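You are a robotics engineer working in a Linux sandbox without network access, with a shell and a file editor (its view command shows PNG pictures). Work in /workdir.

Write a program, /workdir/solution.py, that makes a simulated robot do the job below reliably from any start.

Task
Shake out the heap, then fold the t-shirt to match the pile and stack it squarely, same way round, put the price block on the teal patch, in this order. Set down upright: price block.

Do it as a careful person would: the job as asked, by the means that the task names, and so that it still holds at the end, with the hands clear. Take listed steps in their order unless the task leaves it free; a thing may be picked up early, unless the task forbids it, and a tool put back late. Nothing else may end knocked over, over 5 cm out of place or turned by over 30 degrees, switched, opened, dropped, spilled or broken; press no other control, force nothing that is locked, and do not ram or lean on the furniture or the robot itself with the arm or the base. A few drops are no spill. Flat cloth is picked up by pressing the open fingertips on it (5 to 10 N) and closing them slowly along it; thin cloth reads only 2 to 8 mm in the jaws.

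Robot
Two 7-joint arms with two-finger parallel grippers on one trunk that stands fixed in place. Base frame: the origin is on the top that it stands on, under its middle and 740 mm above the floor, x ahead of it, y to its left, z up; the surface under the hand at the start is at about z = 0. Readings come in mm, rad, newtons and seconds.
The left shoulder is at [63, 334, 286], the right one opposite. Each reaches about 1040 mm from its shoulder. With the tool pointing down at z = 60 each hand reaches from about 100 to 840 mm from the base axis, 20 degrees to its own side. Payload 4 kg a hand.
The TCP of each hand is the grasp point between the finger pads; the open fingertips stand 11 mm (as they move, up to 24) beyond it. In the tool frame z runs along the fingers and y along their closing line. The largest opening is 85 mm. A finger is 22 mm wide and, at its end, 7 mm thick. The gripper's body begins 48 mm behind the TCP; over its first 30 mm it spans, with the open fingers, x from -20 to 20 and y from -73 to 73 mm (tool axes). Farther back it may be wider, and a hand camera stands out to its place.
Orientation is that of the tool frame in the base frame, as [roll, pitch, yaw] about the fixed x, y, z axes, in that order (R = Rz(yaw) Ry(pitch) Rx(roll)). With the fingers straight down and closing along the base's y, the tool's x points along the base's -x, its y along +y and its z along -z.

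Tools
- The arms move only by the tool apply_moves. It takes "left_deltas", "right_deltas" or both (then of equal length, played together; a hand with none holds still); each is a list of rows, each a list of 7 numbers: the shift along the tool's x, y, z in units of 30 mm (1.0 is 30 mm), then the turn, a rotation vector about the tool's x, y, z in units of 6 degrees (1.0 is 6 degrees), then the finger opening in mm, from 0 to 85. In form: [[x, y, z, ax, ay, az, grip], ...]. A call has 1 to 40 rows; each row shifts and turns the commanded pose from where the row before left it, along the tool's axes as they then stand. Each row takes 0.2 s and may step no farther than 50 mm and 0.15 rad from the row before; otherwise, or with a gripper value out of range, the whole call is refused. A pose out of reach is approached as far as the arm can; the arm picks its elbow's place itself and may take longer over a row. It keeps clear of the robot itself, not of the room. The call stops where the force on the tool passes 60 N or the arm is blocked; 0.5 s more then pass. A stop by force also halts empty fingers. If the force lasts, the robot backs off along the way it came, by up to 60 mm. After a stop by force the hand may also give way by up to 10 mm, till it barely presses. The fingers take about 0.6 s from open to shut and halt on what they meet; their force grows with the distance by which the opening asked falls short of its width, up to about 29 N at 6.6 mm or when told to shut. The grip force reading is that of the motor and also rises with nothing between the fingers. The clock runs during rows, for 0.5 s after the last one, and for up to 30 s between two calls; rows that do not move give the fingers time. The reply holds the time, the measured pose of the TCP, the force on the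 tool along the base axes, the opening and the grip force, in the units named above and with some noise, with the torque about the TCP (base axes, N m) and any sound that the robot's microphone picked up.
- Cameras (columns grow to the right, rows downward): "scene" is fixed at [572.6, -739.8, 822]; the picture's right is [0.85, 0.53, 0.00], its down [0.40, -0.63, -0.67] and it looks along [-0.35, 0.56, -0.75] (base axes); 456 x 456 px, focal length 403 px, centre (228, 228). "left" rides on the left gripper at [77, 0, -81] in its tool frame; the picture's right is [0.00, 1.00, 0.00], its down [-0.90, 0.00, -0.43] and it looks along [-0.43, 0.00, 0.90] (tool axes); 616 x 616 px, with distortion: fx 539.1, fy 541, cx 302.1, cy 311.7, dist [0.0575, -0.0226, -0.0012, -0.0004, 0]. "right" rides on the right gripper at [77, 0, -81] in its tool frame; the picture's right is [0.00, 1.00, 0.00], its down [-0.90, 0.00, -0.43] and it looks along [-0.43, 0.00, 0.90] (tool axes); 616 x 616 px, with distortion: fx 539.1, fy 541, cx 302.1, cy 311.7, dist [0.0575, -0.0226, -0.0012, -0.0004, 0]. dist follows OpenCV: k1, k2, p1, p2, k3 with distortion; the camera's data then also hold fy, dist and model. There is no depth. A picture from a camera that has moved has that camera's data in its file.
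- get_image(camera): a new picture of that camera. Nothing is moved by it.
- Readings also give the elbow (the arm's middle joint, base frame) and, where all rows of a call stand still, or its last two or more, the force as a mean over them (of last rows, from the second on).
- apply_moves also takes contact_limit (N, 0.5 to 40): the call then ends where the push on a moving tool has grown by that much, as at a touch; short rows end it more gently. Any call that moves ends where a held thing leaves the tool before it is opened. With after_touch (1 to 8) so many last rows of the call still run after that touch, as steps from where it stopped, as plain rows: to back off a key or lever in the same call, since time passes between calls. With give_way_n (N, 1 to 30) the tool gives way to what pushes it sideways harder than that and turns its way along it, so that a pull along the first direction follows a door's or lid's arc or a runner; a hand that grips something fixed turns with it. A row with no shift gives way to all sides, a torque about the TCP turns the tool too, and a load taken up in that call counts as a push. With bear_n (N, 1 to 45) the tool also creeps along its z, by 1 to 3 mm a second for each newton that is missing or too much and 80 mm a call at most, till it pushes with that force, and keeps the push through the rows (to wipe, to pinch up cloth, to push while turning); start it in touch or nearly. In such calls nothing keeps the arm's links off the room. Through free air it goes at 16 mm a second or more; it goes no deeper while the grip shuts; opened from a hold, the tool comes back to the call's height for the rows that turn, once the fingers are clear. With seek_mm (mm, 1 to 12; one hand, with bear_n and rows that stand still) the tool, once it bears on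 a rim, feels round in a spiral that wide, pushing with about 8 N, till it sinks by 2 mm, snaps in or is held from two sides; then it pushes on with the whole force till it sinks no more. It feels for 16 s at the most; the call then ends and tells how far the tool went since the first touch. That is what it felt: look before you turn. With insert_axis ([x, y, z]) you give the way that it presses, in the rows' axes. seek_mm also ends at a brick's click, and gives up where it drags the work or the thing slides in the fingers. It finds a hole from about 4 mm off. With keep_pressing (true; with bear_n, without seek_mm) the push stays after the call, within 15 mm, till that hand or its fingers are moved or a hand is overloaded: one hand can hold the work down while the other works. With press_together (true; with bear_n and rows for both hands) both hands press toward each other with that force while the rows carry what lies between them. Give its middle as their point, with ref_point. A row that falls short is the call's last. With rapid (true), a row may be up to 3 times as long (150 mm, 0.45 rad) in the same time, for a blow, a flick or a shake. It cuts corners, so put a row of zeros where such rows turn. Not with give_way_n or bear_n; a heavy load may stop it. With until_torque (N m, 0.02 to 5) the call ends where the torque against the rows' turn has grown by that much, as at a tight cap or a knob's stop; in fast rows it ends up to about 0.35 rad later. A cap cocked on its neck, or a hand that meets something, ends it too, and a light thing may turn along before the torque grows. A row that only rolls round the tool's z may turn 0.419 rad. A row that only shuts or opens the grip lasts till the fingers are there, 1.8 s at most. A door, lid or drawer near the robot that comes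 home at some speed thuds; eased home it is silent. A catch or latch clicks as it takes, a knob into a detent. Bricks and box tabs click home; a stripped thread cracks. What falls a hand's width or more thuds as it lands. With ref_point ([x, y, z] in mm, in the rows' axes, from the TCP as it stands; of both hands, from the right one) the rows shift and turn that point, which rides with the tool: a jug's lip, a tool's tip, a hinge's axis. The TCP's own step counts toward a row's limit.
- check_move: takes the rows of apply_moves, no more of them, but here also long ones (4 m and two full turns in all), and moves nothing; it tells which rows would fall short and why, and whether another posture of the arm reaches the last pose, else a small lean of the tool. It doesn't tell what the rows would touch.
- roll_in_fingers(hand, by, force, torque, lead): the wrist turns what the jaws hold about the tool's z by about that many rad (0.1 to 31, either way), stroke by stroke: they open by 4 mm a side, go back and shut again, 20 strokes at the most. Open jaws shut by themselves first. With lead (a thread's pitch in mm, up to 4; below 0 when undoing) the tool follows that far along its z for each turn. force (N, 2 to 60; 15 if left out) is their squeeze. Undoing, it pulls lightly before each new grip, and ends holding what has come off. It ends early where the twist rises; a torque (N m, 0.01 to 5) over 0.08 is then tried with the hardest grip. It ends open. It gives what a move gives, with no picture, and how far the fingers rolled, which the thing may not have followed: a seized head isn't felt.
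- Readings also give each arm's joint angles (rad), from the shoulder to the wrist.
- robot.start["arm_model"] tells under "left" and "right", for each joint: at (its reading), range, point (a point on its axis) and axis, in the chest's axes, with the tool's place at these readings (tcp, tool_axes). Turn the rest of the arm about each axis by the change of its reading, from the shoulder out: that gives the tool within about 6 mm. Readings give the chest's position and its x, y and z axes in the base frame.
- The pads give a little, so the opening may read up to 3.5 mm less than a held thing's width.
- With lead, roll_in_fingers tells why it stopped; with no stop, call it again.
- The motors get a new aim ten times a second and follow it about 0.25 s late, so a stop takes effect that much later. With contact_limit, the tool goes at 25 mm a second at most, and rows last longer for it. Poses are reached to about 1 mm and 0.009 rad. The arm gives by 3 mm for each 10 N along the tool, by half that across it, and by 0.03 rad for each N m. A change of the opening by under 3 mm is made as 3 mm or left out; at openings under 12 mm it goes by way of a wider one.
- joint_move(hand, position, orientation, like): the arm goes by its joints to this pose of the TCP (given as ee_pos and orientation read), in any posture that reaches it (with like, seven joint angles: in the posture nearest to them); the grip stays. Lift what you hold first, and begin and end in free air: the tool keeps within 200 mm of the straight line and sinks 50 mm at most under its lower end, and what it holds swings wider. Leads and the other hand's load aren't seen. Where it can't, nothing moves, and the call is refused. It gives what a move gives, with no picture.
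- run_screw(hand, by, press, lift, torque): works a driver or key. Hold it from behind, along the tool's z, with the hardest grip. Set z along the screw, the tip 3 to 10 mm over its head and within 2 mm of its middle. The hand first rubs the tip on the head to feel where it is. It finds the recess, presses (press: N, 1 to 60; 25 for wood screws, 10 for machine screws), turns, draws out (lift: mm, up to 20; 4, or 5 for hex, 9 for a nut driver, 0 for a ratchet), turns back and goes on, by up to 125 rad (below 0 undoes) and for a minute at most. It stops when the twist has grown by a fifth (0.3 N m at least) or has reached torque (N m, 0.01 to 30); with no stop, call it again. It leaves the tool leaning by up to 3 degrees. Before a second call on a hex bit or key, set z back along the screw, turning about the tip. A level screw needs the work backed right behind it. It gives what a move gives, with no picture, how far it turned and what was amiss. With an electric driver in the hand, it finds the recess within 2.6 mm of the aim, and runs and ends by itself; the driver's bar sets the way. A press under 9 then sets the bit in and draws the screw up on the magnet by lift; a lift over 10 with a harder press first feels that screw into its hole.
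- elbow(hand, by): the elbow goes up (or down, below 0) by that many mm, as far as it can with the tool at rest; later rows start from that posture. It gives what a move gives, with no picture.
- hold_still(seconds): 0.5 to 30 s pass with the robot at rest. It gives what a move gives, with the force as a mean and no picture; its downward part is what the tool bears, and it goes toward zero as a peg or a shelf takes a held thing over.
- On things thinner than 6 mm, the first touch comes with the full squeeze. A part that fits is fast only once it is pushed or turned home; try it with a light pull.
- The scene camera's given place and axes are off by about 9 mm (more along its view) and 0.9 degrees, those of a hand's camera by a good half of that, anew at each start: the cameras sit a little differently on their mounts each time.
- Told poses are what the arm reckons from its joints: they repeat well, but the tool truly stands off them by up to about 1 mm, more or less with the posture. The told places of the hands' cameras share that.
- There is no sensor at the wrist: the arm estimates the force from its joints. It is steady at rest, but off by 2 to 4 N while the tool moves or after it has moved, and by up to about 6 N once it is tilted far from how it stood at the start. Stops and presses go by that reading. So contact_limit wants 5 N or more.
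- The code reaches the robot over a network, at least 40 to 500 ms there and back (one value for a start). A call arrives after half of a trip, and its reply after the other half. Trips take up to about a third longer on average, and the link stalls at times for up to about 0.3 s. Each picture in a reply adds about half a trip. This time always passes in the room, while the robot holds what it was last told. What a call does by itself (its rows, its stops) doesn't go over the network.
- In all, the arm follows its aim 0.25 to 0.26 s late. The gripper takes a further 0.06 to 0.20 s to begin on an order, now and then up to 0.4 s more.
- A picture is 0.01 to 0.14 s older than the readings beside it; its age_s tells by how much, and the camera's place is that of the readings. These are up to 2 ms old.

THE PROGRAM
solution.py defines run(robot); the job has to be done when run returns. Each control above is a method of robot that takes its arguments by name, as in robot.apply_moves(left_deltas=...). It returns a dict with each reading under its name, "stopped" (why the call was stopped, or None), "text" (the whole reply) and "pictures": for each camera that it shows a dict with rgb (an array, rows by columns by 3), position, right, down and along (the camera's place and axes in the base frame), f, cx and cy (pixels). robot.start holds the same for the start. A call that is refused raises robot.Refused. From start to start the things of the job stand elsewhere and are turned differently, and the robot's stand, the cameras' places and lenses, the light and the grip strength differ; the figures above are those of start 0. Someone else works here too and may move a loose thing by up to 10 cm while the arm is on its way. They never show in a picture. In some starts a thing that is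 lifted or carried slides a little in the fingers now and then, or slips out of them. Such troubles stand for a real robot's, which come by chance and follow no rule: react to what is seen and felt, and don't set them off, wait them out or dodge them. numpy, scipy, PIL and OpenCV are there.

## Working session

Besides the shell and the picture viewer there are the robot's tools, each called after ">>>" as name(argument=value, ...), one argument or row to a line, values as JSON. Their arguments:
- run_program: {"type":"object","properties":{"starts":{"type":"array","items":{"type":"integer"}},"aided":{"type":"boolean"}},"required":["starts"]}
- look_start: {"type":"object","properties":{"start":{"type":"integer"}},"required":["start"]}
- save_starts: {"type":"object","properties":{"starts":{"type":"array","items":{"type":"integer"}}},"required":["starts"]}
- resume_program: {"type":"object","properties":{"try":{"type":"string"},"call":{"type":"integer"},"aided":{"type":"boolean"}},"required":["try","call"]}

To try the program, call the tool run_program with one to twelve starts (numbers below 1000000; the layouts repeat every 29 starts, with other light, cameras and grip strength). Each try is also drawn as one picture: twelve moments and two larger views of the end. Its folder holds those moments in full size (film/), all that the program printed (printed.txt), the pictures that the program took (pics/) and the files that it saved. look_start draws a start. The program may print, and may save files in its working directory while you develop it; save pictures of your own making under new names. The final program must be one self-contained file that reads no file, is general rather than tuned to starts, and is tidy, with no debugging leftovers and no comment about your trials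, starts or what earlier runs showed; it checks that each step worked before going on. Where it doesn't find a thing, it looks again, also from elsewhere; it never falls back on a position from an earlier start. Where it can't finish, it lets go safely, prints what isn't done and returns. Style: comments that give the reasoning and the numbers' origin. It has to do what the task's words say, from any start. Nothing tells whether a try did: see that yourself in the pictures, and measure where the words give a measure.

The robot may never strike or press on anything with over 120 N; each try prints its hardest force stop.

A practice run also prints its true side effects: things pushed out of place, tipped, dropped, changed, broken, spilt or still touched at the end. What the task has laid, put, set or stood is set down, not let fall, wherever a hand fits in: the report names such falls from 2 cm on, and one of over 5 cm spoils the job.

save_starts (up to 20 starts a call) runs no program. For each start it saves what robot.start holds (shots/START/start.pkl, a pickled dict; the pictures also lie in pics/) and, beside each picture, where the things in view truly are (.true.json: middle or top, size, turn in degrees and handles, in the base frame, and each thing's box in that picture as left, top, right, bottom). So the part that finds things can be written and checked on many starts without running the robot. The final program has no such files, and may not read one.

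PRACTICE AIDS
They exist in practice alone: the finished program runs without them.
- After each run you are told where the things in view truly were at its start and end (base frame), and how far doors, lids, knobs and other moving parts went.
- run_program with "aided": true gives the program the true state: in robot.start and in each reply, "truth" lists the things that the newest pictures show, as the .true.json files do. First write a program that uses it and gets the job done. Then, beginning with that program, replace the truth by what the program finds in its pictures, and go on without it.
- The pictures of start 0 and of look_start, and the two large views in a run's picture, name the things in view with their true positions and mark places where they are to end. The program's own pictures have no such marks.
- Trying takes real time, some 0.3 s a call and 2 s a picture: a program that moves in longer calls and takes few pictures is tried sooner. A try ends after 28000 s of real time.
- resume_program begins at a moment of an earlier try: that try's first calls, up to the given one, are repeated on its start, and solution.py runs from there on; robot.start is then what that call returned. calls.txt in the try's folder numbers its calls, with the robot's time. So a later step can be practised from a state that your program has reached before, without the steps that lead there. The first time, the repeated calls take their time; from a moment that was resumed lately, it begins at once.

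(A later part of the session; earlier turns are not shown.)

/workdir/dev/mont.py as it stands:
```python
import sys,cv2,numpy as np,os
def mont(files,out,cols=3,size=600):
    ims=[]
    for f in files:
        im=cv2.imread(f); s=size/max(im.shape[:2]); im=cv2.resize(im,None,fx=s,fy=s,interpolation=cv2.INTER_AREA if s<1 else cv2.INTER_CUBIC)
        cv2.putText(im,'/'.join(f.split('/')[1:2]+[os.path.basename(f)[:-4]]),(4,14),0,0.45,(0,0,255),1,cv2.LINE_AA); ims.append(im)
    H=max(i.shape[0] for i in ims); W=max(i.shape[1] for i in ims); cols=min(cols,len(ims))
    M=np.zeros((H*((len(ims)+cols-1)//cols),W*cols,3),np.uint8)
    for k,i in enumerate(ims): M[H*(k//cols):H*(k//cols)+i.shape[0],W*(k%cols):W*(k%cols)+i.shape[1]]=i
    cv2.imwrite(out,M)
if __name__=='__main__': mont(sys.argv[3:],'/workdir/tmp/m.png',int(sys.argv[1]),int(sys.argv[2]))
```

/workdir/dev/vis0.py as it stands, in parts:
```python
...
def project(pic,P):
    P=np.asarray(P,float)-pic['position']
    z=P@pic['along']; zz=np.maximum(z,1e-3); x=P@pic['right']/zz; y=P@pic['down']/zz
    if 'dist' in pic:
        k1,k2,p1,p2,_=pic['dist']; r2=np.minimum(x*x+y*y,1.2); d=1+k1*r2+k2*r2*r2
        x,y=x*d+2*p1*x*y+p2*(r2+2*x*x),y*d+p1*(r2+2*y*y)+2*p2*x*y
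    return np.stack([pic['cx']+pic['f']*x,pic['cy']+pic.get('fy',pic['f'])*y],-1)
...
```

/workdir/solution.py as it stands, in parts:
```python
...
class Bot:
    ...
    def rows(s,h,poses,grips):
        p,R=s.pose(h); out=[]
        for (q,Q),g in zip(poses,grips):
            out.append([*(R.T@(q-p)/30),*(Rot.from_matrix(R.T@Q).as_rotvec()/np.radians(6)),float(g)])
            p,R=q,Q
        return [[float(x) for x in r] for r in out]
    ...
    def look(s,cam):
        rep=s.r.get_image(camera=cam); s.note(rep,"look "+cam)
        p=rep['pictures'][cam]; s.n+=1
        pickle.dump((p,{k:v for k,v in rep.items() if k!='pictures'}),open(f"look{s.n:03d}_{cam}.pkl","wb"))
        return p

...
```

```bash
cd /workdir; ls runs
```

```text
003_start10
004_start0
005_start0
005_start2
005_start29
005_start4
```

```bash
cd /workdir; ls runs/005_start0/pics; python3 dev/mont.py 4 456 runs/005_start0/pics/*_right.png runs/005_start0/pics/01*_{left,scene}.png runs/005_start2/pics/00[1-9]_right.png runs/005_start2/pics/01*_{left,scene}.png
```

```text
000_left.json
000_left.png
000_right.json
000_right.png
000_scene.json
000_scene.png
005_right.json
005_right.png
009_left.json
009_left.png
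010_scene.json
010_scene.png
013_left.json
013_left.png
014_scene.json
014_scene.png
```

View /workdir/tmp/m.png

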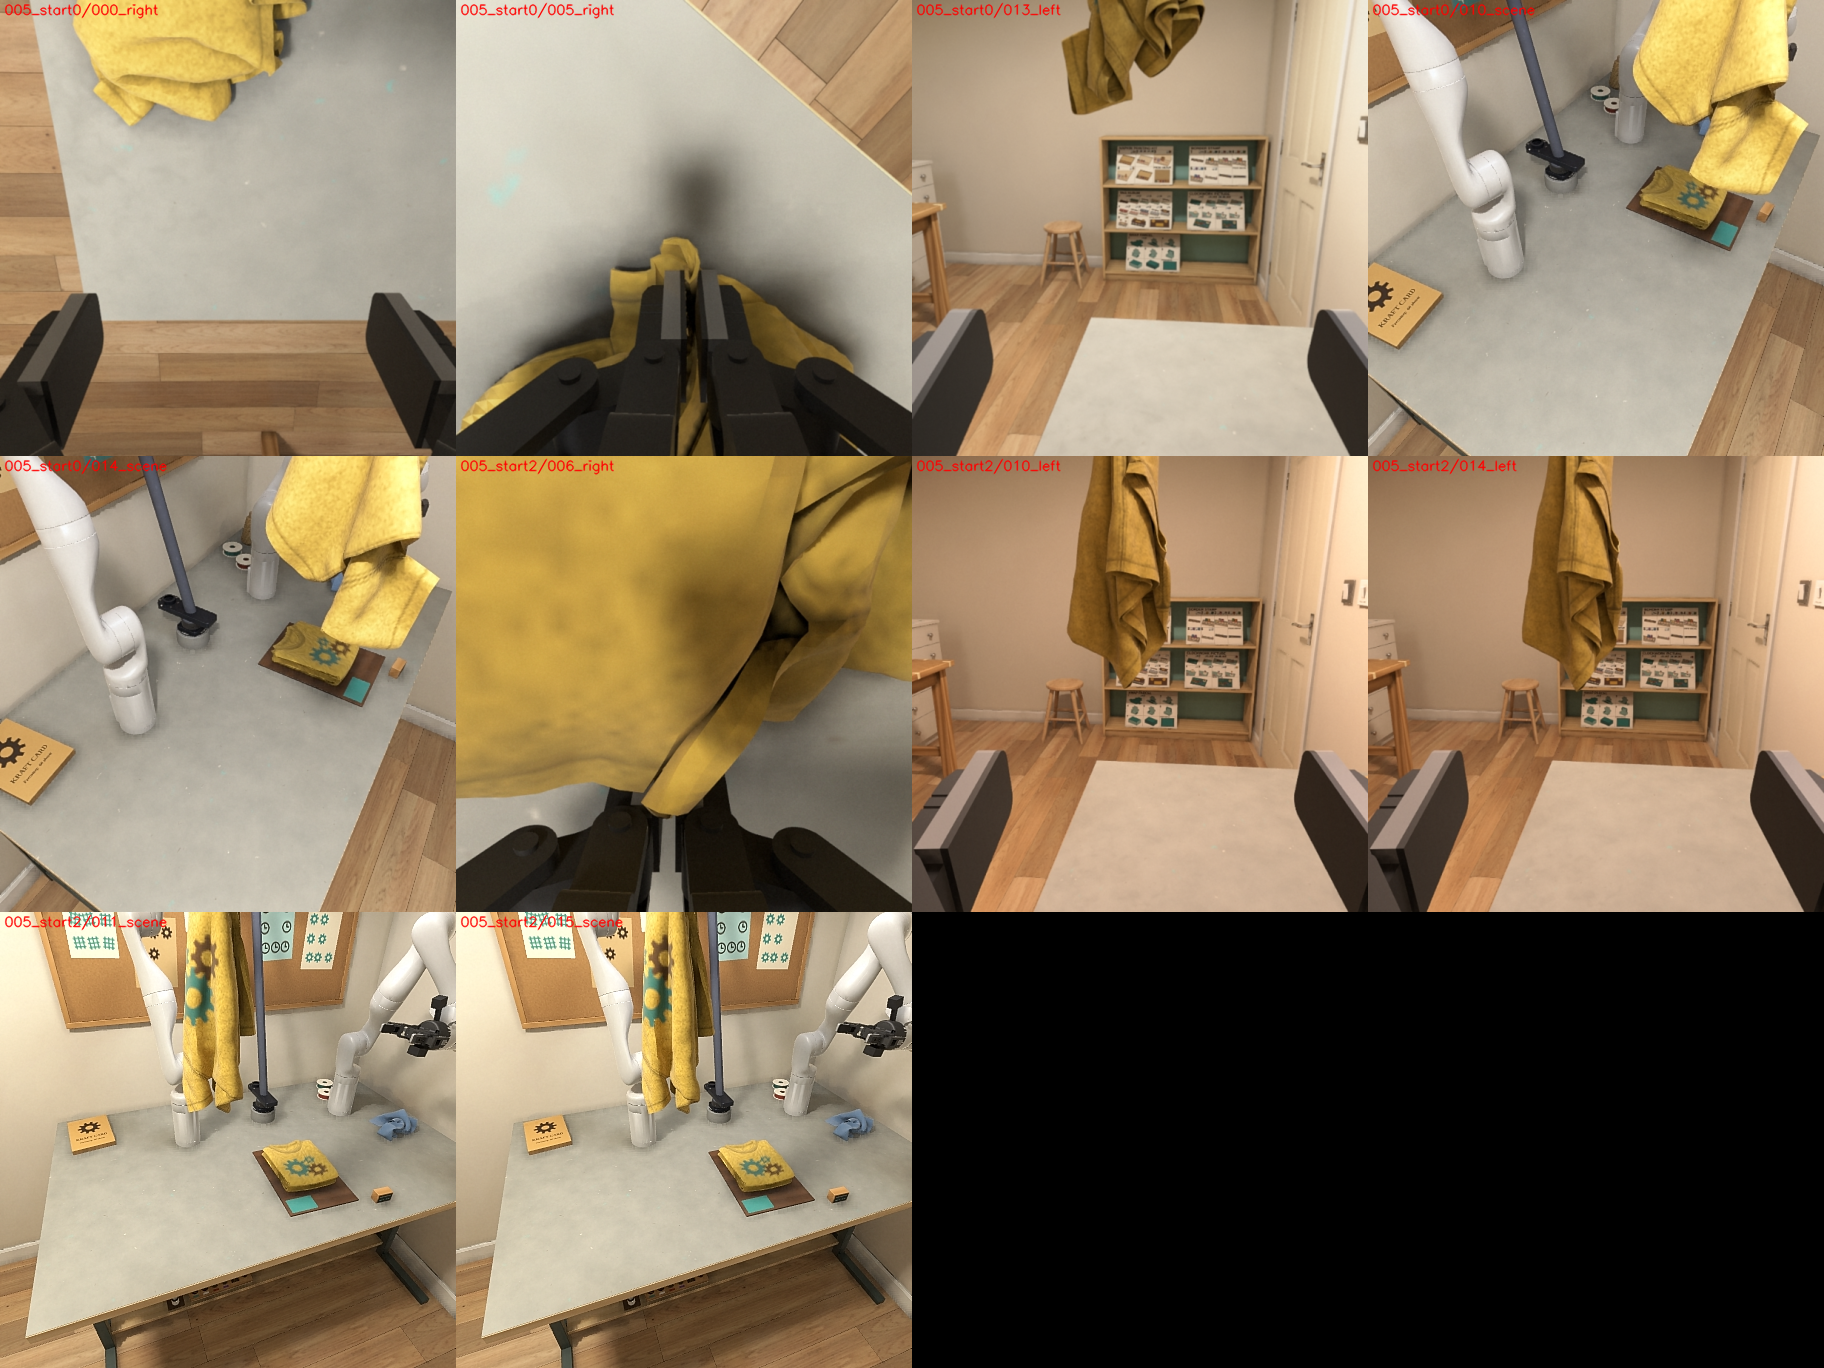

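```bash
cd /workdir/dev; python3 - <<'EOF'
import pickle
d={}
for i in range(40):
    s=pickle.load(open(f'../shots/{i}/start.pkl','rb'))
    d[int(round(s['pictures']['scene']['position'].sum()*10))]=i
open('ids.py','w').write('START_IDS='+repr(d)+'\ndef start_id(robot): return START_IDS.get(int(round(robot.start["pictures"]["scene"]["position"].sum()*10)),-1)\n')
print(len(d))
EOF
cat > lib1.py <<'EOF'
import time, pickle
import numpy as np, cv2
from scipy.spatial.transform import Rotation as Rot

HANDS=("left","right")
SH={"left":np.array([60.,330,286]),"right":np.array([60.,-330,286])}
DOWN=np.diag([-1.,1.,-1.])
def unit(v):
    v=np.asarray(v,float); return v/max(np.linalg.norm(v),1e-9)
def vec(a): return np.array([np.cos(np.radians(a)),np.sin(np.radians(a))])
def ang(v): return float(np.degrees(np.arctan2(v[1],v[0])))
def rot(q):
    """q = x y z yaw leanx leany"""
    return (Rot.from_rotvec(np.radians([q[5],-q[4],0]))*Rot.from_rotvec([0,0,np.radians(q[3])])).as_matrix()@DOWN
def azim(h,q):
    return ang((np.array(q[:3])-310*rot(q)[:,2]-SH[h])[:2])
def from_reading(h,p,rpy):
    R=Rot.from_euler("xyz",rpy).as_matrix(); z=R[:,2]
    lean=unit(z[:2])*np.degrees(np.arccos(np.clip(-z[2],-1,1)))
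    M=Rot.from_rotvec(np.radians([lean[1],-lean[0],0])).as_matrix().T@R@DOWN
    return np.array([*p,ang(M[:2,0]),*lean])
def margin(h,q):
    z=rot(q)[:,2]; w=np.array(q[:3])-310*z-SH[h]; d=np.linalg.norm(w); rho=np.hypot(*w[:2])
    phi=np.arctan2(w[2],rho)-np.arccos(np.clip((d*d+314.4**2-420.8**2)/(2*d*314.4),-1,1))
    fore=np.array([*(unit(w[:2])*np.cos(phi)),np.sin(phi)])
    j6=np.degrees(np.arccos(np.clip(fore@z,-1,1)))
    return min(715-d,d-265,(112-j6)*4,rho-120)
def reach(h,p,yaw,lean=(0,0),axis=None):
    """pose at p with the least extra lean that the arm reaches"""
    p=np.array(p,float); axis=unit((p-SH[h])[:2]) if axis is None else axis
    best=None
    for t in sorted(range(-50,86,2),key=abs):
        q=np.array([*p,yaw,*(np.array(lean)+t*axis)]); m=margin(h,q)
        if best is None or m>best[0]: best=m,q
        if m>=0: return q
    print('unreachable',h,p,best[0])
    return best[1]
def wrap_yaw(h,p,yaw,period=360,near=None):
    az=ang((np.array(p)-SH[h])[:2]); near=az+180 if near is None else near
    c=[y for y in yaw+period*np.arange(-4,5) if az+15<=y<=az+345] or [az+180+(yaw-az)%360-180]
    return min(c,key=lambda y:abs(y-near))

class Bot:
    def __init__(s,robot):
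        s.r=robot; s.last=robot.start; s.n=0; s.calls=0
        s.grip={h:float(np.clip(round(robot.start[h+"_gripper_width"]),0,85)) for h in HANDS}
        for h in HANDS:
            if s.grip[h]<12: s.grip[h]=0.
        s.t0=time.time(); s.q={}
        for h in HANDS:
            q=from_reading(h,s.last[h+"_ee_pos"],s.last[h+"_orientation"])
            j7=np.degrees(s.last[h+"_joint angles"][6])*(1 if h=="left" else -1)
            want=azim(h,q)+180-j7
            q[3]+=360*round((want-q[3])/360); s.q[h]=q
        s.take_truth(robot.start)
    def take_truth(s,rep):
        for t in rep.get('truth') or []:
            if 'own_corners' in t: s.truth=t; return True
    def note(s,rep,what=""):
        s.last={**s.last,**rep}
        I=lambda v:[int(round(x)) for x in v]
        s.calls+=1
        if 'time' in rep:
            for h in HANDS:
                q=from_reading(h,rep[h+"_ee_pos"],rep[h+"_orientation"]); q[3]+=360*round((s.q[h][3]-q[3])/360); s.q[h]=q
        s.log(f"#{s.calls} [{time.time()-s.t0:4.0f}s t={rep.get('time')}] {what} {(rep.get('stopped') or '')[:90]}",
              *([f"{h[0].upper()}{I(s.q[h])} f{I(rep[h+'_force'])} w={rep.get(h+'_gripper_width')}" for h in HANDS] if 'time' in rep else []),
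              *[l for l in rep.get('text','').split('\n') if ':' not in l[:26] and 'allow a turn' not in l and not l.startswith('stopped') and l!='taken'])
        if s.take_truth(rep) and 'time' not in rep:
            t=s.truth; s.log('     ',[I(c) for c in t['own_corners']],'neck',I(t['neck']),'open',t['lies_open'],'top',t['top_z'])
        return rep
    def log(s,*a):
        with open('log.txt','a') as f: print(*a,file=f)
    def play(s,paths,grips=None,what="",**kw):
        N=len(next(iter(paths.values())))
        G={h:np.broadcast_to((grips or {}).get(h,s.grip[h]),N) for h in paths}
        for i in range(0,N,40):
            args={}
            for h,P in paths.items():
                p,R=s.q[h][:3],rot(s.q[h]); rows=[]
                for q,g in zip(P[i:i+40],G[h][i:i+40]):
                    Q=rot(q); rows.append([float(x) for x in [*(R.T@(q[:3]-p)/30),*(Rot.from_matrix(R.T@Q).as_rotvec()/np.radians(6)),g]]); p,R=q[:3],Q
                args[h+"_deltas"]=rows; s.grip[h]=rows[-1][6]
            prev=dict(s.q)
            for h,P in paths.items(): s.q[h]=np.array(P[i:i+40][-1])
            rep=s.note(s.r.apply_moves(**args,**kw),what)
            if rep['stopped']: break
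        return rep
    def path(s,goals,step=45.,turn=7.5,start=None):
        out={h:[] for h in goals}; cur=dict(start or s.q)
        for k in range(len(next(iter(goals.values())))):
            m=1
            for h in goals:
                d=goals[h][k]-cur[h]
                m=max(m,int(np.ceil(np.linalg.norm(d[:3])/step)),int(np.ceil(np.linalg.norm(d[3:])/turn)))
            for h in goals:
                for i in range(1,m+1):
                    q=cur[h]+(goals[h][k]-cur[h])*i/m
                    out[h].append(q)
                cur[h]=goals[h][k]
        return out
    def go(s,step=45.,turn=7.5,grips=None,what="",opts={},fast=False,**goals):
        goals={h:(g if isinstance(g,list) else [g]) for h,g in goals.items()}
        if fast: step,turn,opts=80,14,{**opts,'rapid':True}
        return s.play(s.path(goals,step,turn),grips,what,**opts)
    def look(s,cam,name=''):
        rep=s.r.get_image(camera=cam); s.note(rep,"look "+cam+" "+name)
        p=rep['pictures'][cam]; s.n+=1
        pickle.dump((p,{k:v for k,v in rep.items() if k!='pictures'}),open(f"look{s.n:03d}_{cam}.pkl","wb"))
        cv2.imwrite(f"v{s.n:02d}_{name or cam}.png",p['rgb'][...,::-1])
        return p

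def view_pose(h,target,height=600):
    """camera on the outer side, looking at target from as nearly above as reach allows"""
    t=np.array([*target[:2],0.]); az=ang((t-SH[h])[:2]); r=vec(az); best=None
    for hh in range(int(height),250,-25):
        for tilt in range(-30,41,5):
            q=np.array([0,0,0,az+180,*(r*(25.5+tilt))]); R=rot(q)
            cam=t-R@np.array([-.43,0,.903])*hh
            q[:3]=cam-R@np.array([77,0,-81.])
            cost=abs(tilt)*6+height-hh
            if margin(h,q)>=0 and (best is None or cost<best[0]): best=cost,q
    return best[1]
def pinch_pose(h,xy,closing,z=26,near=None):
    p=np.array([xy[0],xy[1],z]); yaw=wrap_yaw(h,p,closing+90,180,near)
    ax=vec(yaw); r=unit((p-SH[h])[:2]); ax=ax if ax@r>0 else -ax
    q=reach(h,p,yaw,axis=ax)
    t=np.radians(np.hypot(*q[4:])); u=unit(q[4:])
    q[:2]-=u*(24*np.sin(t)-11*(1-np.cos(t))*0); q[2]=z-24+24*np.cos(t)+11*np.sin(t)
    return q
def up(h,q,dz): return reach(h,q[:3]+[0,0,dz],q[3],q[4:])
def pinch(b,qs,w=36,force=7):
    b.go(**{h:[up(h,q,90),q+[0,0,5,0,0,0]] for h,q in qs.items()},grips={h:w for h in qs},what='approach',fast=True)
    b.play({h:[b.q[h]]*6 for h in qs},{h:[w,w,w*.67,w*.33,0,0] for h in qs},what='pinch',bear_n=force)
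EOF
cat > e3.py <<'EOF'
def run(robot):
    b=Bot(robot); sid=start_id(robot)
    t=b.truth; c=np.array(t['own_corners'])
    pile=[x for x in robot.start['truth'] if x['name']=='shirt board'][0]['centre']
    blk=pile[0]+240   # table edge, roughly
    yl=pile[1]-170
    d=unit((c[2]-t['centre'])[:2])
    q=pinch_pose('right',c[2][:2]+d*3,ang(d)+90,near=100)
    b.go(right=up('right',q,200),left=reach('left',[400,100,400],100),fast=True)
    pinch(b,{'right':q},w=45)
    yaw=b.q['right'][3]
    R=lambda *p:reach('right',p,yaw)
    b.go(right=[R(q[0],q[1],300),R(400,yl-100,540)],what='lift',fast=True)
    b.go(right=[R(400,yl-60,430),R(400,yl-300,150),R(400,yl-560,40)],what='lay')
    b.go(left=view_pose('left',[380,yl-230],550),fast=True)
    b.look('left','cone')
    c=np.array(b.truth['own_corners']); 
    d=unit((c[3]-b.q['right'][:3])[:2])
    q=pinch_pose('left',c[3][:2]-d*8,ang(d)+90,near=b.q['left'][3])
    pinch(b,{'left':q})
    yL=b.q['left'][3]
    L=lambda *p:reach('left',p,yL)
    yc=yl-260; S=215
    b.go(left=[L(q[0],q[1],150),L(400,yc+S,450)],right=[R(400,yl-560,150),R(400,yc-S,450)],what='lift2')
    b.look('scene','hang'); 
    P={h:[b.q[h]+[dx,0,0,0,0,0] for dx in [60,60,-60,-60,60,60,-60,-60,0,0]] for h in HANDS}
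    b.play(P,what='shake',rapid=True)
    b.look('scene','shaken')
    if sid%2==0:
        pts=[(blk+70,440),(blk+70,60),(blk-30,45),(180,40)]
    else:
        pts=[(blk+30,440),(blk+10,300),(blk-200,100),(180,40)]
    b.go(left=[L(x,yc+S,z) for x,z in pts],right=[R(x,yc-S,z) for x,z in pts],what='drag')
    b.play({h:[b.q[h]]*3 for h in HANDS},{h:40 for h in HANDS},what='open')
    b.go(left=[L(180,yc+S,150),L(350,100,350)],right=[R(180,yc-S,200),view_pose('right',[370,yc],680)],grips={h:85 for h in HANDS},fast=True)
    b.look('right','flat')
EOF
cat lib1.py ids.py e3.py > ../solution.py; python3 -c "
exec(open('../solution.py').read())
print(view_pose('right',[370,-400],680),view_pose('left',[380,-300],550))
for p in [(680,-100,440),(680,-100,60),(180,-100,40),(400,-250,450),(680,-250,440)]: print(reach('left',p,100))
print(pinch_pose('left',(400,-350),0),pinch_pose('right',(200,-450),0))
"
```

```text
40
[ 335.79834157 -392.27704487  573.84615022  167.27564431   24.87374555
   -5.61665222] [ 364.15895447 -268.81294161  443.82609338  116.92767785   11.54806915
  -22.73526114]
[ 680.         -100.          440.          100.           27.93830246
  -19.37656461]
[ 680.         -100.           60.          100.            8.21714778
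   -5.69898959]
[ 180. -100.   40.  100.    0.    0.]
[ 400.         -250.          450.          100.           12.13726799
  -20.70475128]
[ 680.         -250.          440.          100.           36.51357068
  -34.15785644]
[ 4.00000000e+02 -3.45832444e+02  2.75455160e+01  9.00000000e+01
 -6.12323400e-16 -1.00000000e+01] [ 2.00000000e+02 -4.58208483e+02  2.83148445e+01  9.00000000e+01
  1.22464680e-15  2.00000000e+01]
```

>>> run_program(
  starts=[0,2,3,4,5,7,8,11,16,17,19,22],
  aided=true,
)

```text
start 0: the program ran to its end; ended at 55 s after 17 calls; force stops 0; side effects: none; picture: runs/006_start0/film.png
truly, at the start (base frame, mm): rumpled yellow t-shirt middle [259.0, -551.0, 28.0], its own corners (two of the hem, then the upper outer ends) [[324.0, -559.0, 2.0], [283.0, -477.0, 2.0], [249.0, -455.0, 1.0], [315.0, -626.0, 1.0]], the middle of its top edge [158.0, -545.0, 2.0], 20% lying open; price block middle [568.0, 192.0, 17.0], turned 85.0 degrees; teal patch top [497.0, 63.0, 6.0], turned 91.0 degrees; folded yellow t-shirt middle [344.0, 122.0, 37.0], turned 92.0 degrees; shirt board middle [373.0, 120.0, 3.0], turned 91.0 degrees; folded yellow t-shirt middle [336.0, 119.0, 16.0], turned 91.0 degrees
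truly, at the end (base frame, mm): rumpled yellow t-shirt middle [340.0, -117.0, 10.0], its own corners (two of the hem, then the upper outer ends) [[246.0, -56.0, 17.0], [383.0, -38.0, 9.0], [574.0, -210.0, 7.0], [189.0, -84.0, 8.0]], the middle of its top edge [360.0, -67.0, 2.0], 43% lying open; price block middle [568.0, 192.0, 17.0], turned 85.0 degrees; teal patch top [497.0, 63.0, 6.0], turned 91.0 degrees; folded yellow t-shirt middle [344.0, 122.0, 37.0], turned 92.0 degrees; folded yellow t-shirt middle [336.0, 119.0, 16.0], turned 91.0 degrees; shirt board middle [373.0, 120.0, 3.0], turned 91.0 degrees

start 2: the program ran to its end; ended at 49 s after 17 calls; force stops 1, the hardest at 60 N; side effects: none; picture: runs/006_start2/film.png
truly, at the start (base frame, mm): rumpled yellow t-shirt middle [233.0, -649.0, 28.0], its own corners (two of the hem, then the upper outer ends) [[298.0, -661.0, 2.0], [261.0, -577.0, 2.0], [228.0, -553.0, 1.0], [285.0, -727.0, 1.0]], the middle of its top edge [132.0, -639.0, 2.0], 20% lying open; price block middle [545.0, 137.0, 17.0], turned 86.0 degrees; teal patch top [490.0, -97.0, 6.0], turned 87.0 degrees; folded yellow t-shirt middle [342.0, -28.0, 37.0], turned 88.0 degrees; folded yellow t-shirt middle [335.0, -27.0, 16.0], turned 87.0 degrees; shirt board middle [370.0, -31.0, 3.0], turned 87.0 degrees
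truly, at the end (base frame, mm): rumpled yellow t-shirt middle [420.0, -701.0, 9.0], its own corners (two of the hem, then the upper outer ends) [[645.0, -652.0, 1.0], [460.0, -800.0, 4.0], [170.0, -698.0, 11.0], [625.0, -634.0, 8.0]], the middle of its top edge [394.0, -718.0, 15.0], 37% lying open; price block middle [545.0, 137.0, 17.0], turned 86.0 degrees; teal patch top [490.0, -97.0, 6.0], turned 87.0 degrees; folded yellow t-shirt middle [342.0, -28.0, 37.0], turned 88.0 degrees; folded yellow t-shirt middle [335.0, -27.0, 16.0], turned 87.0 degrees; shirt board middle [370.0, -31.0, 3.0], turned 87.0 degrees

start 3: the program ran to its end; ended at 56 s after 17 calls; force stops 0; side effects: none; picture: runs/006_start3/film.png
truly, at the start (base frame, mm): rumpled yellow t-shirt middle [262.0, -625.0, 28.0], its own corners (two of the hem, then the upper outer ends) [[322.0, -651.0, 2.0], [306.0, -561.0, 2.0], [279.0, -529.0, 1.0], [294.0, -712.0, 1.0]], the middle of its top edge [166.0, -591.0, 2.0], 21% lying open; price block middle [561.0, 94.0, 17.0], turned 91.0 degrees; teal patch top [496.0, -63.0, 6.0], turned 93.0 degrees; folded yellow t-shirt middle [341.0, -10.0, 37.0], turned 94.0 degrees; folded yellow t-shirt middle [332.0, -13.0, 16.0], turned 93.0 degrees; shirt board middle [370.0, -10.0, 3.0], turned 93.0 degrees
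truly, at the end (base frame, mm): rumpled yellow t-shirt middle [259.0, -485.0, 6.0], its own corners (two of the hem, then the upper outer ends) [[480.0, -358.0, 2.0], [447.0, -653.0, 8.0], [168.0, -696.0, 28.0], [173.0, -232.0, 21.0]], the middle of its top edge [240.0, -468.0, 6.0], 73% lying open; price block middle [561.0, 94.0, 17.0], turned 91.0 degrees; teal patch top [496.0, -63.0, 6.0], turned 93.0 degrees; folded yellow t-shirt middle [341.0, -10.0, 37.0], turned 94.0 degrees; folded yellow t-shirt middle [332.0, -13.0, 16.0], turned 93.0 degrees; shirt board middle [370.0, -10.0, 3.0], turned 93.0 degrees

start 4: the program ran to its end; ended at 44 s after 17 calls; force stops 0; side effects: none; picture: runs/006_start4/film.png
truly, at the start (base frame, mm): rumpled yellow t-shirt middle [305.0, -647.0, 28.0], its own corners (two of the hem, then the upper outer ends) [[366.0, -672.0, 2.0], [347.0, -582.0, 2.0], [320.0, -552.0, 1.0], [340.0, -734.0, 1.0]], the middle of its top edge [209.0, -616.0, 2.0], 20% lying open; price block middle [568.0, 110.0, 17.0], turned 90.0 degrees; teal patch top [489.0, -40.0, 6.0], turned 84.0 degrees; folded yellow t-shirt middle [344.0, 36.0, 37.0], turned 85.0 degrees; folded yellow t-shirt middle [338.0, 40.0, 16.0], turned 84.0 degrees; shirt board middle [373.0, 32.0, 3.0], turned 84.0 degrees
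truly, at the end (base frame, mm): rumpled yellow t-shirt middle [245.0, -431.0, 6.0], its own corners (two of the hem, then the upper outer ends) [[452.0, -276.0, 7.0], [438.0, -595.0, 12.0], [166.0, -652.0, 16.0], [183.0, -186.0, 15.0]], the middle of its top edge [227.0, -422.0, 6.0], 73% lying open; price block middle [568.0, 110.0, 17.0], turned 90.0 degrees; teal patch top [489.0, -40.0, 6.0], turned 84.0 degrees; folded yellow t-shirt middle [344.0, 36.0, 37.0], turned 85.0 degrees; folded yellow t-shirt middle [338.0, 40.0, 16.0], turned 84.0 degrees; shirt board middle [373.0, 32.0, 3.0], turned 84.0 degrees

start 5: the program ran to its end; ended at 38 s after 17 calls; force stops 0; side effects: none; picture: runs/006_start5/film.png
truly, at the start (base frame, mm): rumpled yellow t-shirt middle [198.0, -539.0, 28.0], its own corners (two of the hem, then the upper outer ends) [[263.0, -551.0, 2.0], [225.0, -467.0, 2.0], [193.0, -443.0, 1.0], [250.0, -617.0, 1.0]], the middle of its top edge [97.0, -529.0, 2.0], 20% lying open; price block middle [568.0, 213.0, 17.0], turned 80.0 degrees; teal patch top [497.0, 90.0, 6.0], turned 94.0 degrees; folded yellow t-shirt middle [342.0, 140.0, 37.0], turned 95.0 degrees; shirt board middle [370.0, 141.0, 3.0], turned 94.0 degrees; folded yellow t-shirt middle [333.0, 136.0, 16.0], turned 94.0 degrees
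truly, at the end (base frame, mm): rumpled yellow t-shirt middle [412.0, -410.0, 15.0], its own corners (two of the hem, then the upper outer ends) [[436.0, -238.0, 2.0], [520.0, -361.0, 2.0], [459.0, -656.0, 21.0], [341.0, -215.0, 3.0]], the middle of its top edge [422.0, -419.0, 30.0], 37% lying open; price block middle [568.0, 213.0, 17.0], turned 80.0 degrees; teal patch top [497.0, 90.0, 6.0], turned 94.0 degrees

start 7: the program ran to its end; ended at 33 s after 17 calls; force stops 0; side effects: stencilled tee on the floor; picture: runs/006_start7/film.png
truly, at the start (base frame, mm): rumpled yellow t-shirt middle [235.0, -515.0, 28.0], its own corners (two of the hem, then the upper outer ends) [[300.0, -524.0, 2.0], [260.0, -442.0, 2.0], [226.0, -419.0, 1.0], [290.0, -591.0, 1.0]], the middle of its top edge [134.0, -508.0, 2.0], 20% lying open; price block middle [562.0, 215.0, 17.0], turned 88.0 degrees; teal patch top [485.0, 48.0, 6.0], turned 85.0 degrees; folded yellow t-shirt middle [340.0, 123.0, 37.0], turned 85.0 degrees; folded yellow t-shirt middle [333.0, 127.0, 16.0], turned 84.0 degrees; shirt board middle [368.0, 119.0, 3.0], turned 85.0 degrees
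truly, at the end (base frame, mm): rumpled yellow t-shirt middle [807.0, -567.0, -727.0], its own corners (two of the hem, then the upper outer ends) [[657.0, -539.0, -738.0], [686.0, -701.0, -738.0], [729.0, -466.0, -733.0], [927.0, -406.0, -735.0]], the middle of its top edge [938.0, -474.0, -738.0], 47% lying open; price block middle [562.0, 215.0, 17.0], turned 88.0 degrees; teal patch top [485.0, 48.0, 6.0], turned 85.0 degrees; folded yellow t-shirt middle [340.0, 123.0, 37.0], turned 85.0 degrees; folded yellow t-shirt middle [333.0, 127.0, 16.0], turned 84.0 degrees; shirt board middle [368.0, 119.0, 3.0], turned 85.0 degrees

start 8: the program ran to its end; ended at 46 s after 17 calls; force stops 0; side effects: none; picture: runs/006_start8/film.png
truly, at the start (base frame, mm): rumpled yellow t-shirt middle [254.0, -634.0, 28.0], its own corners (two of the hem, then the upper outer ends) [[311.0, -665.0, 2.0], [302.0, -574.0, 2.0], [279.0, -541.0, 1.0], [279.0, -724.0, 1.0]], the middle of its top edge [161.0, -593.0, 2.0], 21% lying open; price block middle [568.0, 128.0, 17.0], turned 81.0 degrees; teal patch top [503.0, -55.0, 6.0], turned 91.0 degrees; folded yellow t-shirt middle [350.0, 3.0, 37.0], turned 92.0 degrees; folded yellow t-shirt middle [342.0, 1.0, 16.0], turned 91.0 degrees; shirt board middle [379.0, 2.0, 3.0], turned 91.0 degrees
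truly, at the end (base frame, mm): rumpled yellow t-shirt middle [238.0, -444.0, 7.0], its own corners (two of the hem, then the upper outer ends) [[435.0, -276.0, 2.0], [434.0, -597.0, 12.0], [166.0, -665.0, 21.0], [187.0, -226.0, 7.0]], the middle of its top edge [222.0, -436.0, 6.0], 70% lying open; price block middle [568.0, 128.0, 17.0], turned 81.0 degrees; teal patch top [503.0, -55.0, 6.0], turned 91.0 degrees; folded yellow t-shirt middle [350.0, 3.0, 37.0], turned 92.0 degrees; folded yellow t-shirt middle [342.0, 1.0, 16.0], turned 91.0 degrees; shirt board middle [379.0, 2.0, 3.0], turned 91.0 degrees

start 11: the program ran to its end; ended at 46 s after 17 calls; force stops 0; side effects: none; picture: runs/006_start11/film.png
truly, at the start (base frame, mm): rumpled yellow t-shirt middle [281.0, -539.0, 28.0], its own corners (two of the hem, then the upper outer ends) [[343.0, -559.0, 2.0], [318.0, -471.0, 2.0], [289.0, -442.0, 1.0], [321.0, -623.0, 1.0]], the middle of its top edge [182.0, -514.0, 2.0], 21% lying open; price block middle [566.0, 242.0, 17.0], turned 79.0 degrees; teal patch top [493.0, 80.0, 6.0], turned 90.0 degrees; folded yellow t-shirt middle [341.0, 142.0, 37.0], turned 90.0 degrees; folded yellow t-shirt middle [334.0, 141.0, 16.0], turned 89.0 degrees; shirt board middle [370.0, 140.0, 3.0], turned 90.0 degrees
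truly, at the end (base frame, mm): rumpled yellow t-shirt middle [213.0, -278.0, 10.0], its own corners (two of the hem, then the upper outer ends) [[212.0, -50.0, 7.0], [375.0, -300.0, 10.0], [182.0, -537.0, 10.0], [177.0, -61.0, 17.0]], the middle of its top edge [255.0, -300.0, 9.0], 42% lying open; price block middle [566.0, 242.0, 17.0], turned 79.0 degrees; teal patch top [493.0, 80.0, 6.0], turned 90.0 degrees; folded yellow t-shirt middle [341.0, 142.0, 37.0], turned 90.0 degrees; folded yellow t-shirt middle [334.0, 141.0, 16.0], turned 89.0 degrees; shirt board middle [370.0, 140.0, 3.0], turned 90.0 degrees

start 16: the program ran to its end; ended at 54 s after 17 calls; force stops 0; side effects: none; picture: runs/006_start16/film.png
truly, at the start (base frame, mm): rumpled yellow t-shirt middle [243.0, -639.0, 28.0], its own corners (two of the hem, then the upper outer ends) [[309.0, -645.0, 2.0], [264.0, -565.0, 2.0], [229.0, -544.0, 1.0], [302.0, -712.0, 1.0]], the middle of its top edge [142.0, -638.0, 2.0], 21% lying open; price block middle [567.0, 125.0, 17.0], turned 89.0 degrees; teal patch top [503.0, -51.0, 6.0], turned 91.0 degrees; folded yellow t-shirt middle [351.0, 9.0, 37.0], turned 91.0 degrees; folded yellow t-shirt middle [343.0, 8.0, 16.0], turned 90.0 degrees; shirt board middle [380.0, 8.0, 3.0], turned 91.0 degrees
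truly, at the end (base frame, mm): rumpled yellow t-shirt middle [249.0, -434.0, 5.0], its own corners (two of the hem, then the upper outer ends) [[479.0, -311.0, 3.0], [428.0, -623.0, 13.0], [178.0, -634.0, 8.0], [165.0, -177.0, 4.0]], the middle of its top edge [223.0, -401.0, 6.0], 78% lying open; price block middle [567.0, 125.0, 17.0], turned 89.0 degrees; teal patch top [503.0, -51.0, 6.0], turned 91.0 degrees; folded yellow t-shirt middle [351.0, 9.0, 37.0], turned 91.0 degrees; folded yellow t-shirt middle [343.0, 8.0, 16.0], turned 90.0 degrees; shirt board middle [380.0, 8.0, 3.0], turned 91.0 degrees

start 17: the program ran to its end; ended at 48 s after 17 calls; force stops 0; side effects: none; picture: runs/006_start17/film.png
truly, at the start (base frame, mm): rumpled yellow t-shirt middle [239.0, -518.0, 28.0], its own corners (two of the hem, then the upper outer ends) [[303.0, -532.0, 2.0], [269.0, -446.0, 2.0], [237.0, -421.0, 1.0], [288.0, -597.0, 1.0]], the middle of its top edge [139.0, -503.0, 2.0], 21% lying open; price block middle [554.0, 200.0, 17.0], turned 89.0 degrees; teal patch top [493.0, 80.0, 6.0], turned 90.0 degrees; folded yellow t-shirt middle [341.0, 142.0, 37.0], turned 90.0 degrees; folded yellow t-shirt middle [334.0, 141.0, 16.0], turned 89.0 degrees; shirt board middle [370.0, 140.0, 3.0], turned 90.0 degrees
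truly, at the end (base frame, mm): rumpled yellow t-shirt middle [199.0, -297.0, 11.0], its own corners (two of the hem, then the upper outer ends) [[199.0, -72.0, 2.0], [328.0, -290.0, 9.0], [166.0, -534.0, 21.0], [173.0, -116.0, 5.0]], the middle of its top edge [240.0, -315.0, 21.0], 35% lying open; price block middle [554.0, 200.0, 17.0], turned 89.0 degrees; teal patch top [493.0, 80.0, 6.0], turned 90.0 degrees; folded yellow t-shirt middle [341.0, 142.0, 37.0], turned 90.0 degrees; folded yellow t-shirt middle [334.0, 141.0, 16.0], turned 89.0 degrees; shirt board middle [370.0, 140.0, 3.0], turned 90.0 degrees

start 19: the program ran to its end; ended at 42 s after 17 calls; force stops 0; side effects: none; picture: runs/006_start19/film.png
truly, at the start (base frame, mm): rumpled yellow t-shirt middle [287.0, -524.0, 28.0], its own corners (two of the hem, then the upper outer ends) [[340.0, -563.0, 2.0], [343.0, -471.0, 2.0], [324.0, -435.0, 1.0], [299.0, -617.0, 1.0]], the middle of its top edge [201.0, -470.0, 2.0], 21% lying open; price block middle [568.0, 210.0, 17.0], turned 90.0 degrees; teal patch top [506.0, 72.0, 6.0], turned 90.0 degrees; folded yellow t-shirt middle [354.0, 132.0, 37.0], turned 91.0 degrees; folded yellow t-shirt middle [347.0, 131.0, 16.0], turned 90.0 degrees; shirt board middle [383.0, 131.0, 3.0], turned 90.0 degrees
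truly, at the end (base frame, mm): rumpled yellow t-shirt middle [193.0, -327.0, 11.0], its own corners (two of the hem, then the upper outer ends) [[169.0, -95.0, 8.0], [334.0, -329.0, 13.0], [173.0, -525.0, 19.0], [157.0, -123.0, 4.0]], the middle of its top edge [236.0, -354.0, 20.0], 37% lying open; price block middle [568.0, 210.0, 17.0], turned 90.0 degrees; teal patch top [506.0, 72.0, 6.0], turned 90.0 degrees; folded yellow t-shirt middle [354.0, 132.0, 37.0], turned 91.0 degrees; folded yellow t-shirt middle [347.0, 131.0, 16.0], turned 90.0 degrees; shirt board middle [383.0, 131.0, 3.0], turned 90.0 degrees

start 22: the program ran to its end; ended at 47 s after 17 calls; force stops 0; side effects: none; picture: runs/006_start22/film.png
truly, at the start (base frame, mm): rumpled yellow t-shirt middle [327.0, -541.0, 28.0], its own corners (two of the hem, then the upper outer ends) [[392.0, -536.0, 2.0], [336.0, -464.0, 2.0], [298.0, -448.0, 1.0], [396.0, -603.0, 1.0]], the middle of its top edge [226.0, -555.0, 2.0], 20% lying open; price block middle [564.0, 239.0, 17.0], turned 95.0 degrees; teal patch top [492.0, 76.0, 6.0], turned 92.0 degrees; folded yellow t-shirt middle [338.0, 132.0, 37.0], turned 93.0 degrees; shirt board middle [367.0, 132.0, 3.0], turned 92.0 degrees; folded yellow t-shirt middle [329.0, 130.0, 16.0], turned 92.0 degrees
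truly, at the end (base frame, mm): rumpled yellow t-shirt middle [266.0, -316.0, 6.0], its own corners (two of the hem, then the upper outer ends) [[466.0, -157.0, 13.0], [469.0, -466.0, 14.0], [199.0, -544.0, 19.0], [175.0, -72.0, 14.0]], the middle of its top edge [242.0, -306.0, 6.0], 74% lying open; price block middle [564.0, 239.0, 17.0], turned 95.0 degrees; teal patch top [492.0, 76.0, 6.0], turned 92.0 degrees; folded yellow t-shirt middle [338.0, 132.0, 37.0], turned 93.0 degrees; folded yellow t-shirt middle [329.0, 130.0, 16.0], turned 92.0 degrees; shirt board middle [367.0, 132.0, 3.0], turned 92.0 degrees
```

```bash
cd /workdir; cat runs/006_start0/log.txt; python3 dev/mont.py 4 456 runs/006_start*/v*_flat.png
```

```text
#1 [   4s t=2.9]   L[399, 100, 400, 100, 0, 0] f[2, 0, -1] w=85.1 R[249, -456, 227, 96, -1, 10] f[0, -2, 1] w=85.1
#2 [  12s t=4.7] approach  L[400, 100, 400, 100, 0, 0] f[1, 0, -1] w=85.1 R[248, -456, 33, 96, -1, 10] f[-1, 0, 3] w=45.1
#3 [ 184s t=14.0] pinch  L[400, 100, 400, 100, 0, 0] f[1, -1, -1] w=85.1 R[247, -455, 27, 96, -1, 10] f[-2, 0, 6] w=3.8
#4 [ 248s t=17.3] lift  L[400, 100, 400, 100, 0, 0] f[1, -1, -1] w=85.1 R[400, -148, 536, 96, 7, 3] f[0, -2, -1] w=3.5
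#5 [ 328s t=22.2] lay  L[400, 100, 400, 100, 0, 0] f[1, -1, -1] w=85.1 R[401, -607, 38, 95, 0, 0] f[0, 0, 3] w=3.5
#6 [ 369s t=24.9]   L[366, -248, 444, 118, 12, -22] f[0, 0, -2] w=85.1 R[401, -607, 38, 95, 0, 0] f[0, 0, 3] w=3.5
#7 [ 378s t=None] look left cone 
      [[377, -192, 6], [534, -369, 2], [402, -616, 8], [339, -270, 1]] neck [394, -412, 28] open 0.42 top 40.0
#8 [ 432s t=28.6] approach  L[340, -280, 32, 101, 0, 0] f[0, -1, 0] w=35.5 R[401, -607, 38, 95, 0, 0] f[0, 0, 3] w=3.5
#9 [ 508s t=32.2] pinch  L[343, -281, 29, 100, 0, 0] f[2, 0, 7] w=4.5 R[401, -607, 38, 95, 0, 0] f[0, 0, 3] w=3.5
#10 [ 603s t=35.8] lift2 stopped in row 11 (right hand): the held thing left the tool; the commanded pose is now th L[398, -95, 445, 101, 2, -3] f[0, 0, -1] w=4.5 R[399, -526, 450, 96, 0, 0] f[0, 0, 0] w=0.0
#11 [ 613s t=None] look scene hang 
      [[431, -48, 359], [467, -88, 203], [427, -235, 33], [388, -91, 403]] neck [390, -201, 265] open 0.13 top 436.0
#12 [ 698s t=42.1] shake  L[398, -95, 444, 101, 2, -3] f[0, -1, -1] w=4.5 R[399, -526, 450, 96, 0, 0] f[0, -1, 1] w=0.0
#13 [ 705s t=None] look scene shaken 
      [[423, -48, 354], [457, -80, 200], [465, -157, 23], [388, -92, 402]] neck [355, -126, 233] open 0.13 top 433.0
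#14 [ 787s t=49.6] drag  L[180, -95, 39, 101, 0, 0] f[2, -1, 0] w=4.5 R[180, -525, 40, 96, -3, 5] f[0, -1, 1] w=0.0
#15 [ 802s t=51.5] open  L[180, -96, 39, 101, 0, 0] f[1, -1, 0] w=40.3 R[180, -525, 40, 96, -3, 5] f[0, -1, 1] w=40.0
#16 [ 821s t=54.7]   L[350, 100, 351, 100, 0, 0] f[0, 0, 0] w=84.8 R[336, -312, 574, 184, 25, 1] f[1, -2, 0] w=84.8
#17 [ 824s t=None] look right flat 
      [[246, -56, 17], [383, -38, 9], [574, -210, 7], [189, -84, 8]] neck [360, -67, 2] open 0.43 top 51.0
```

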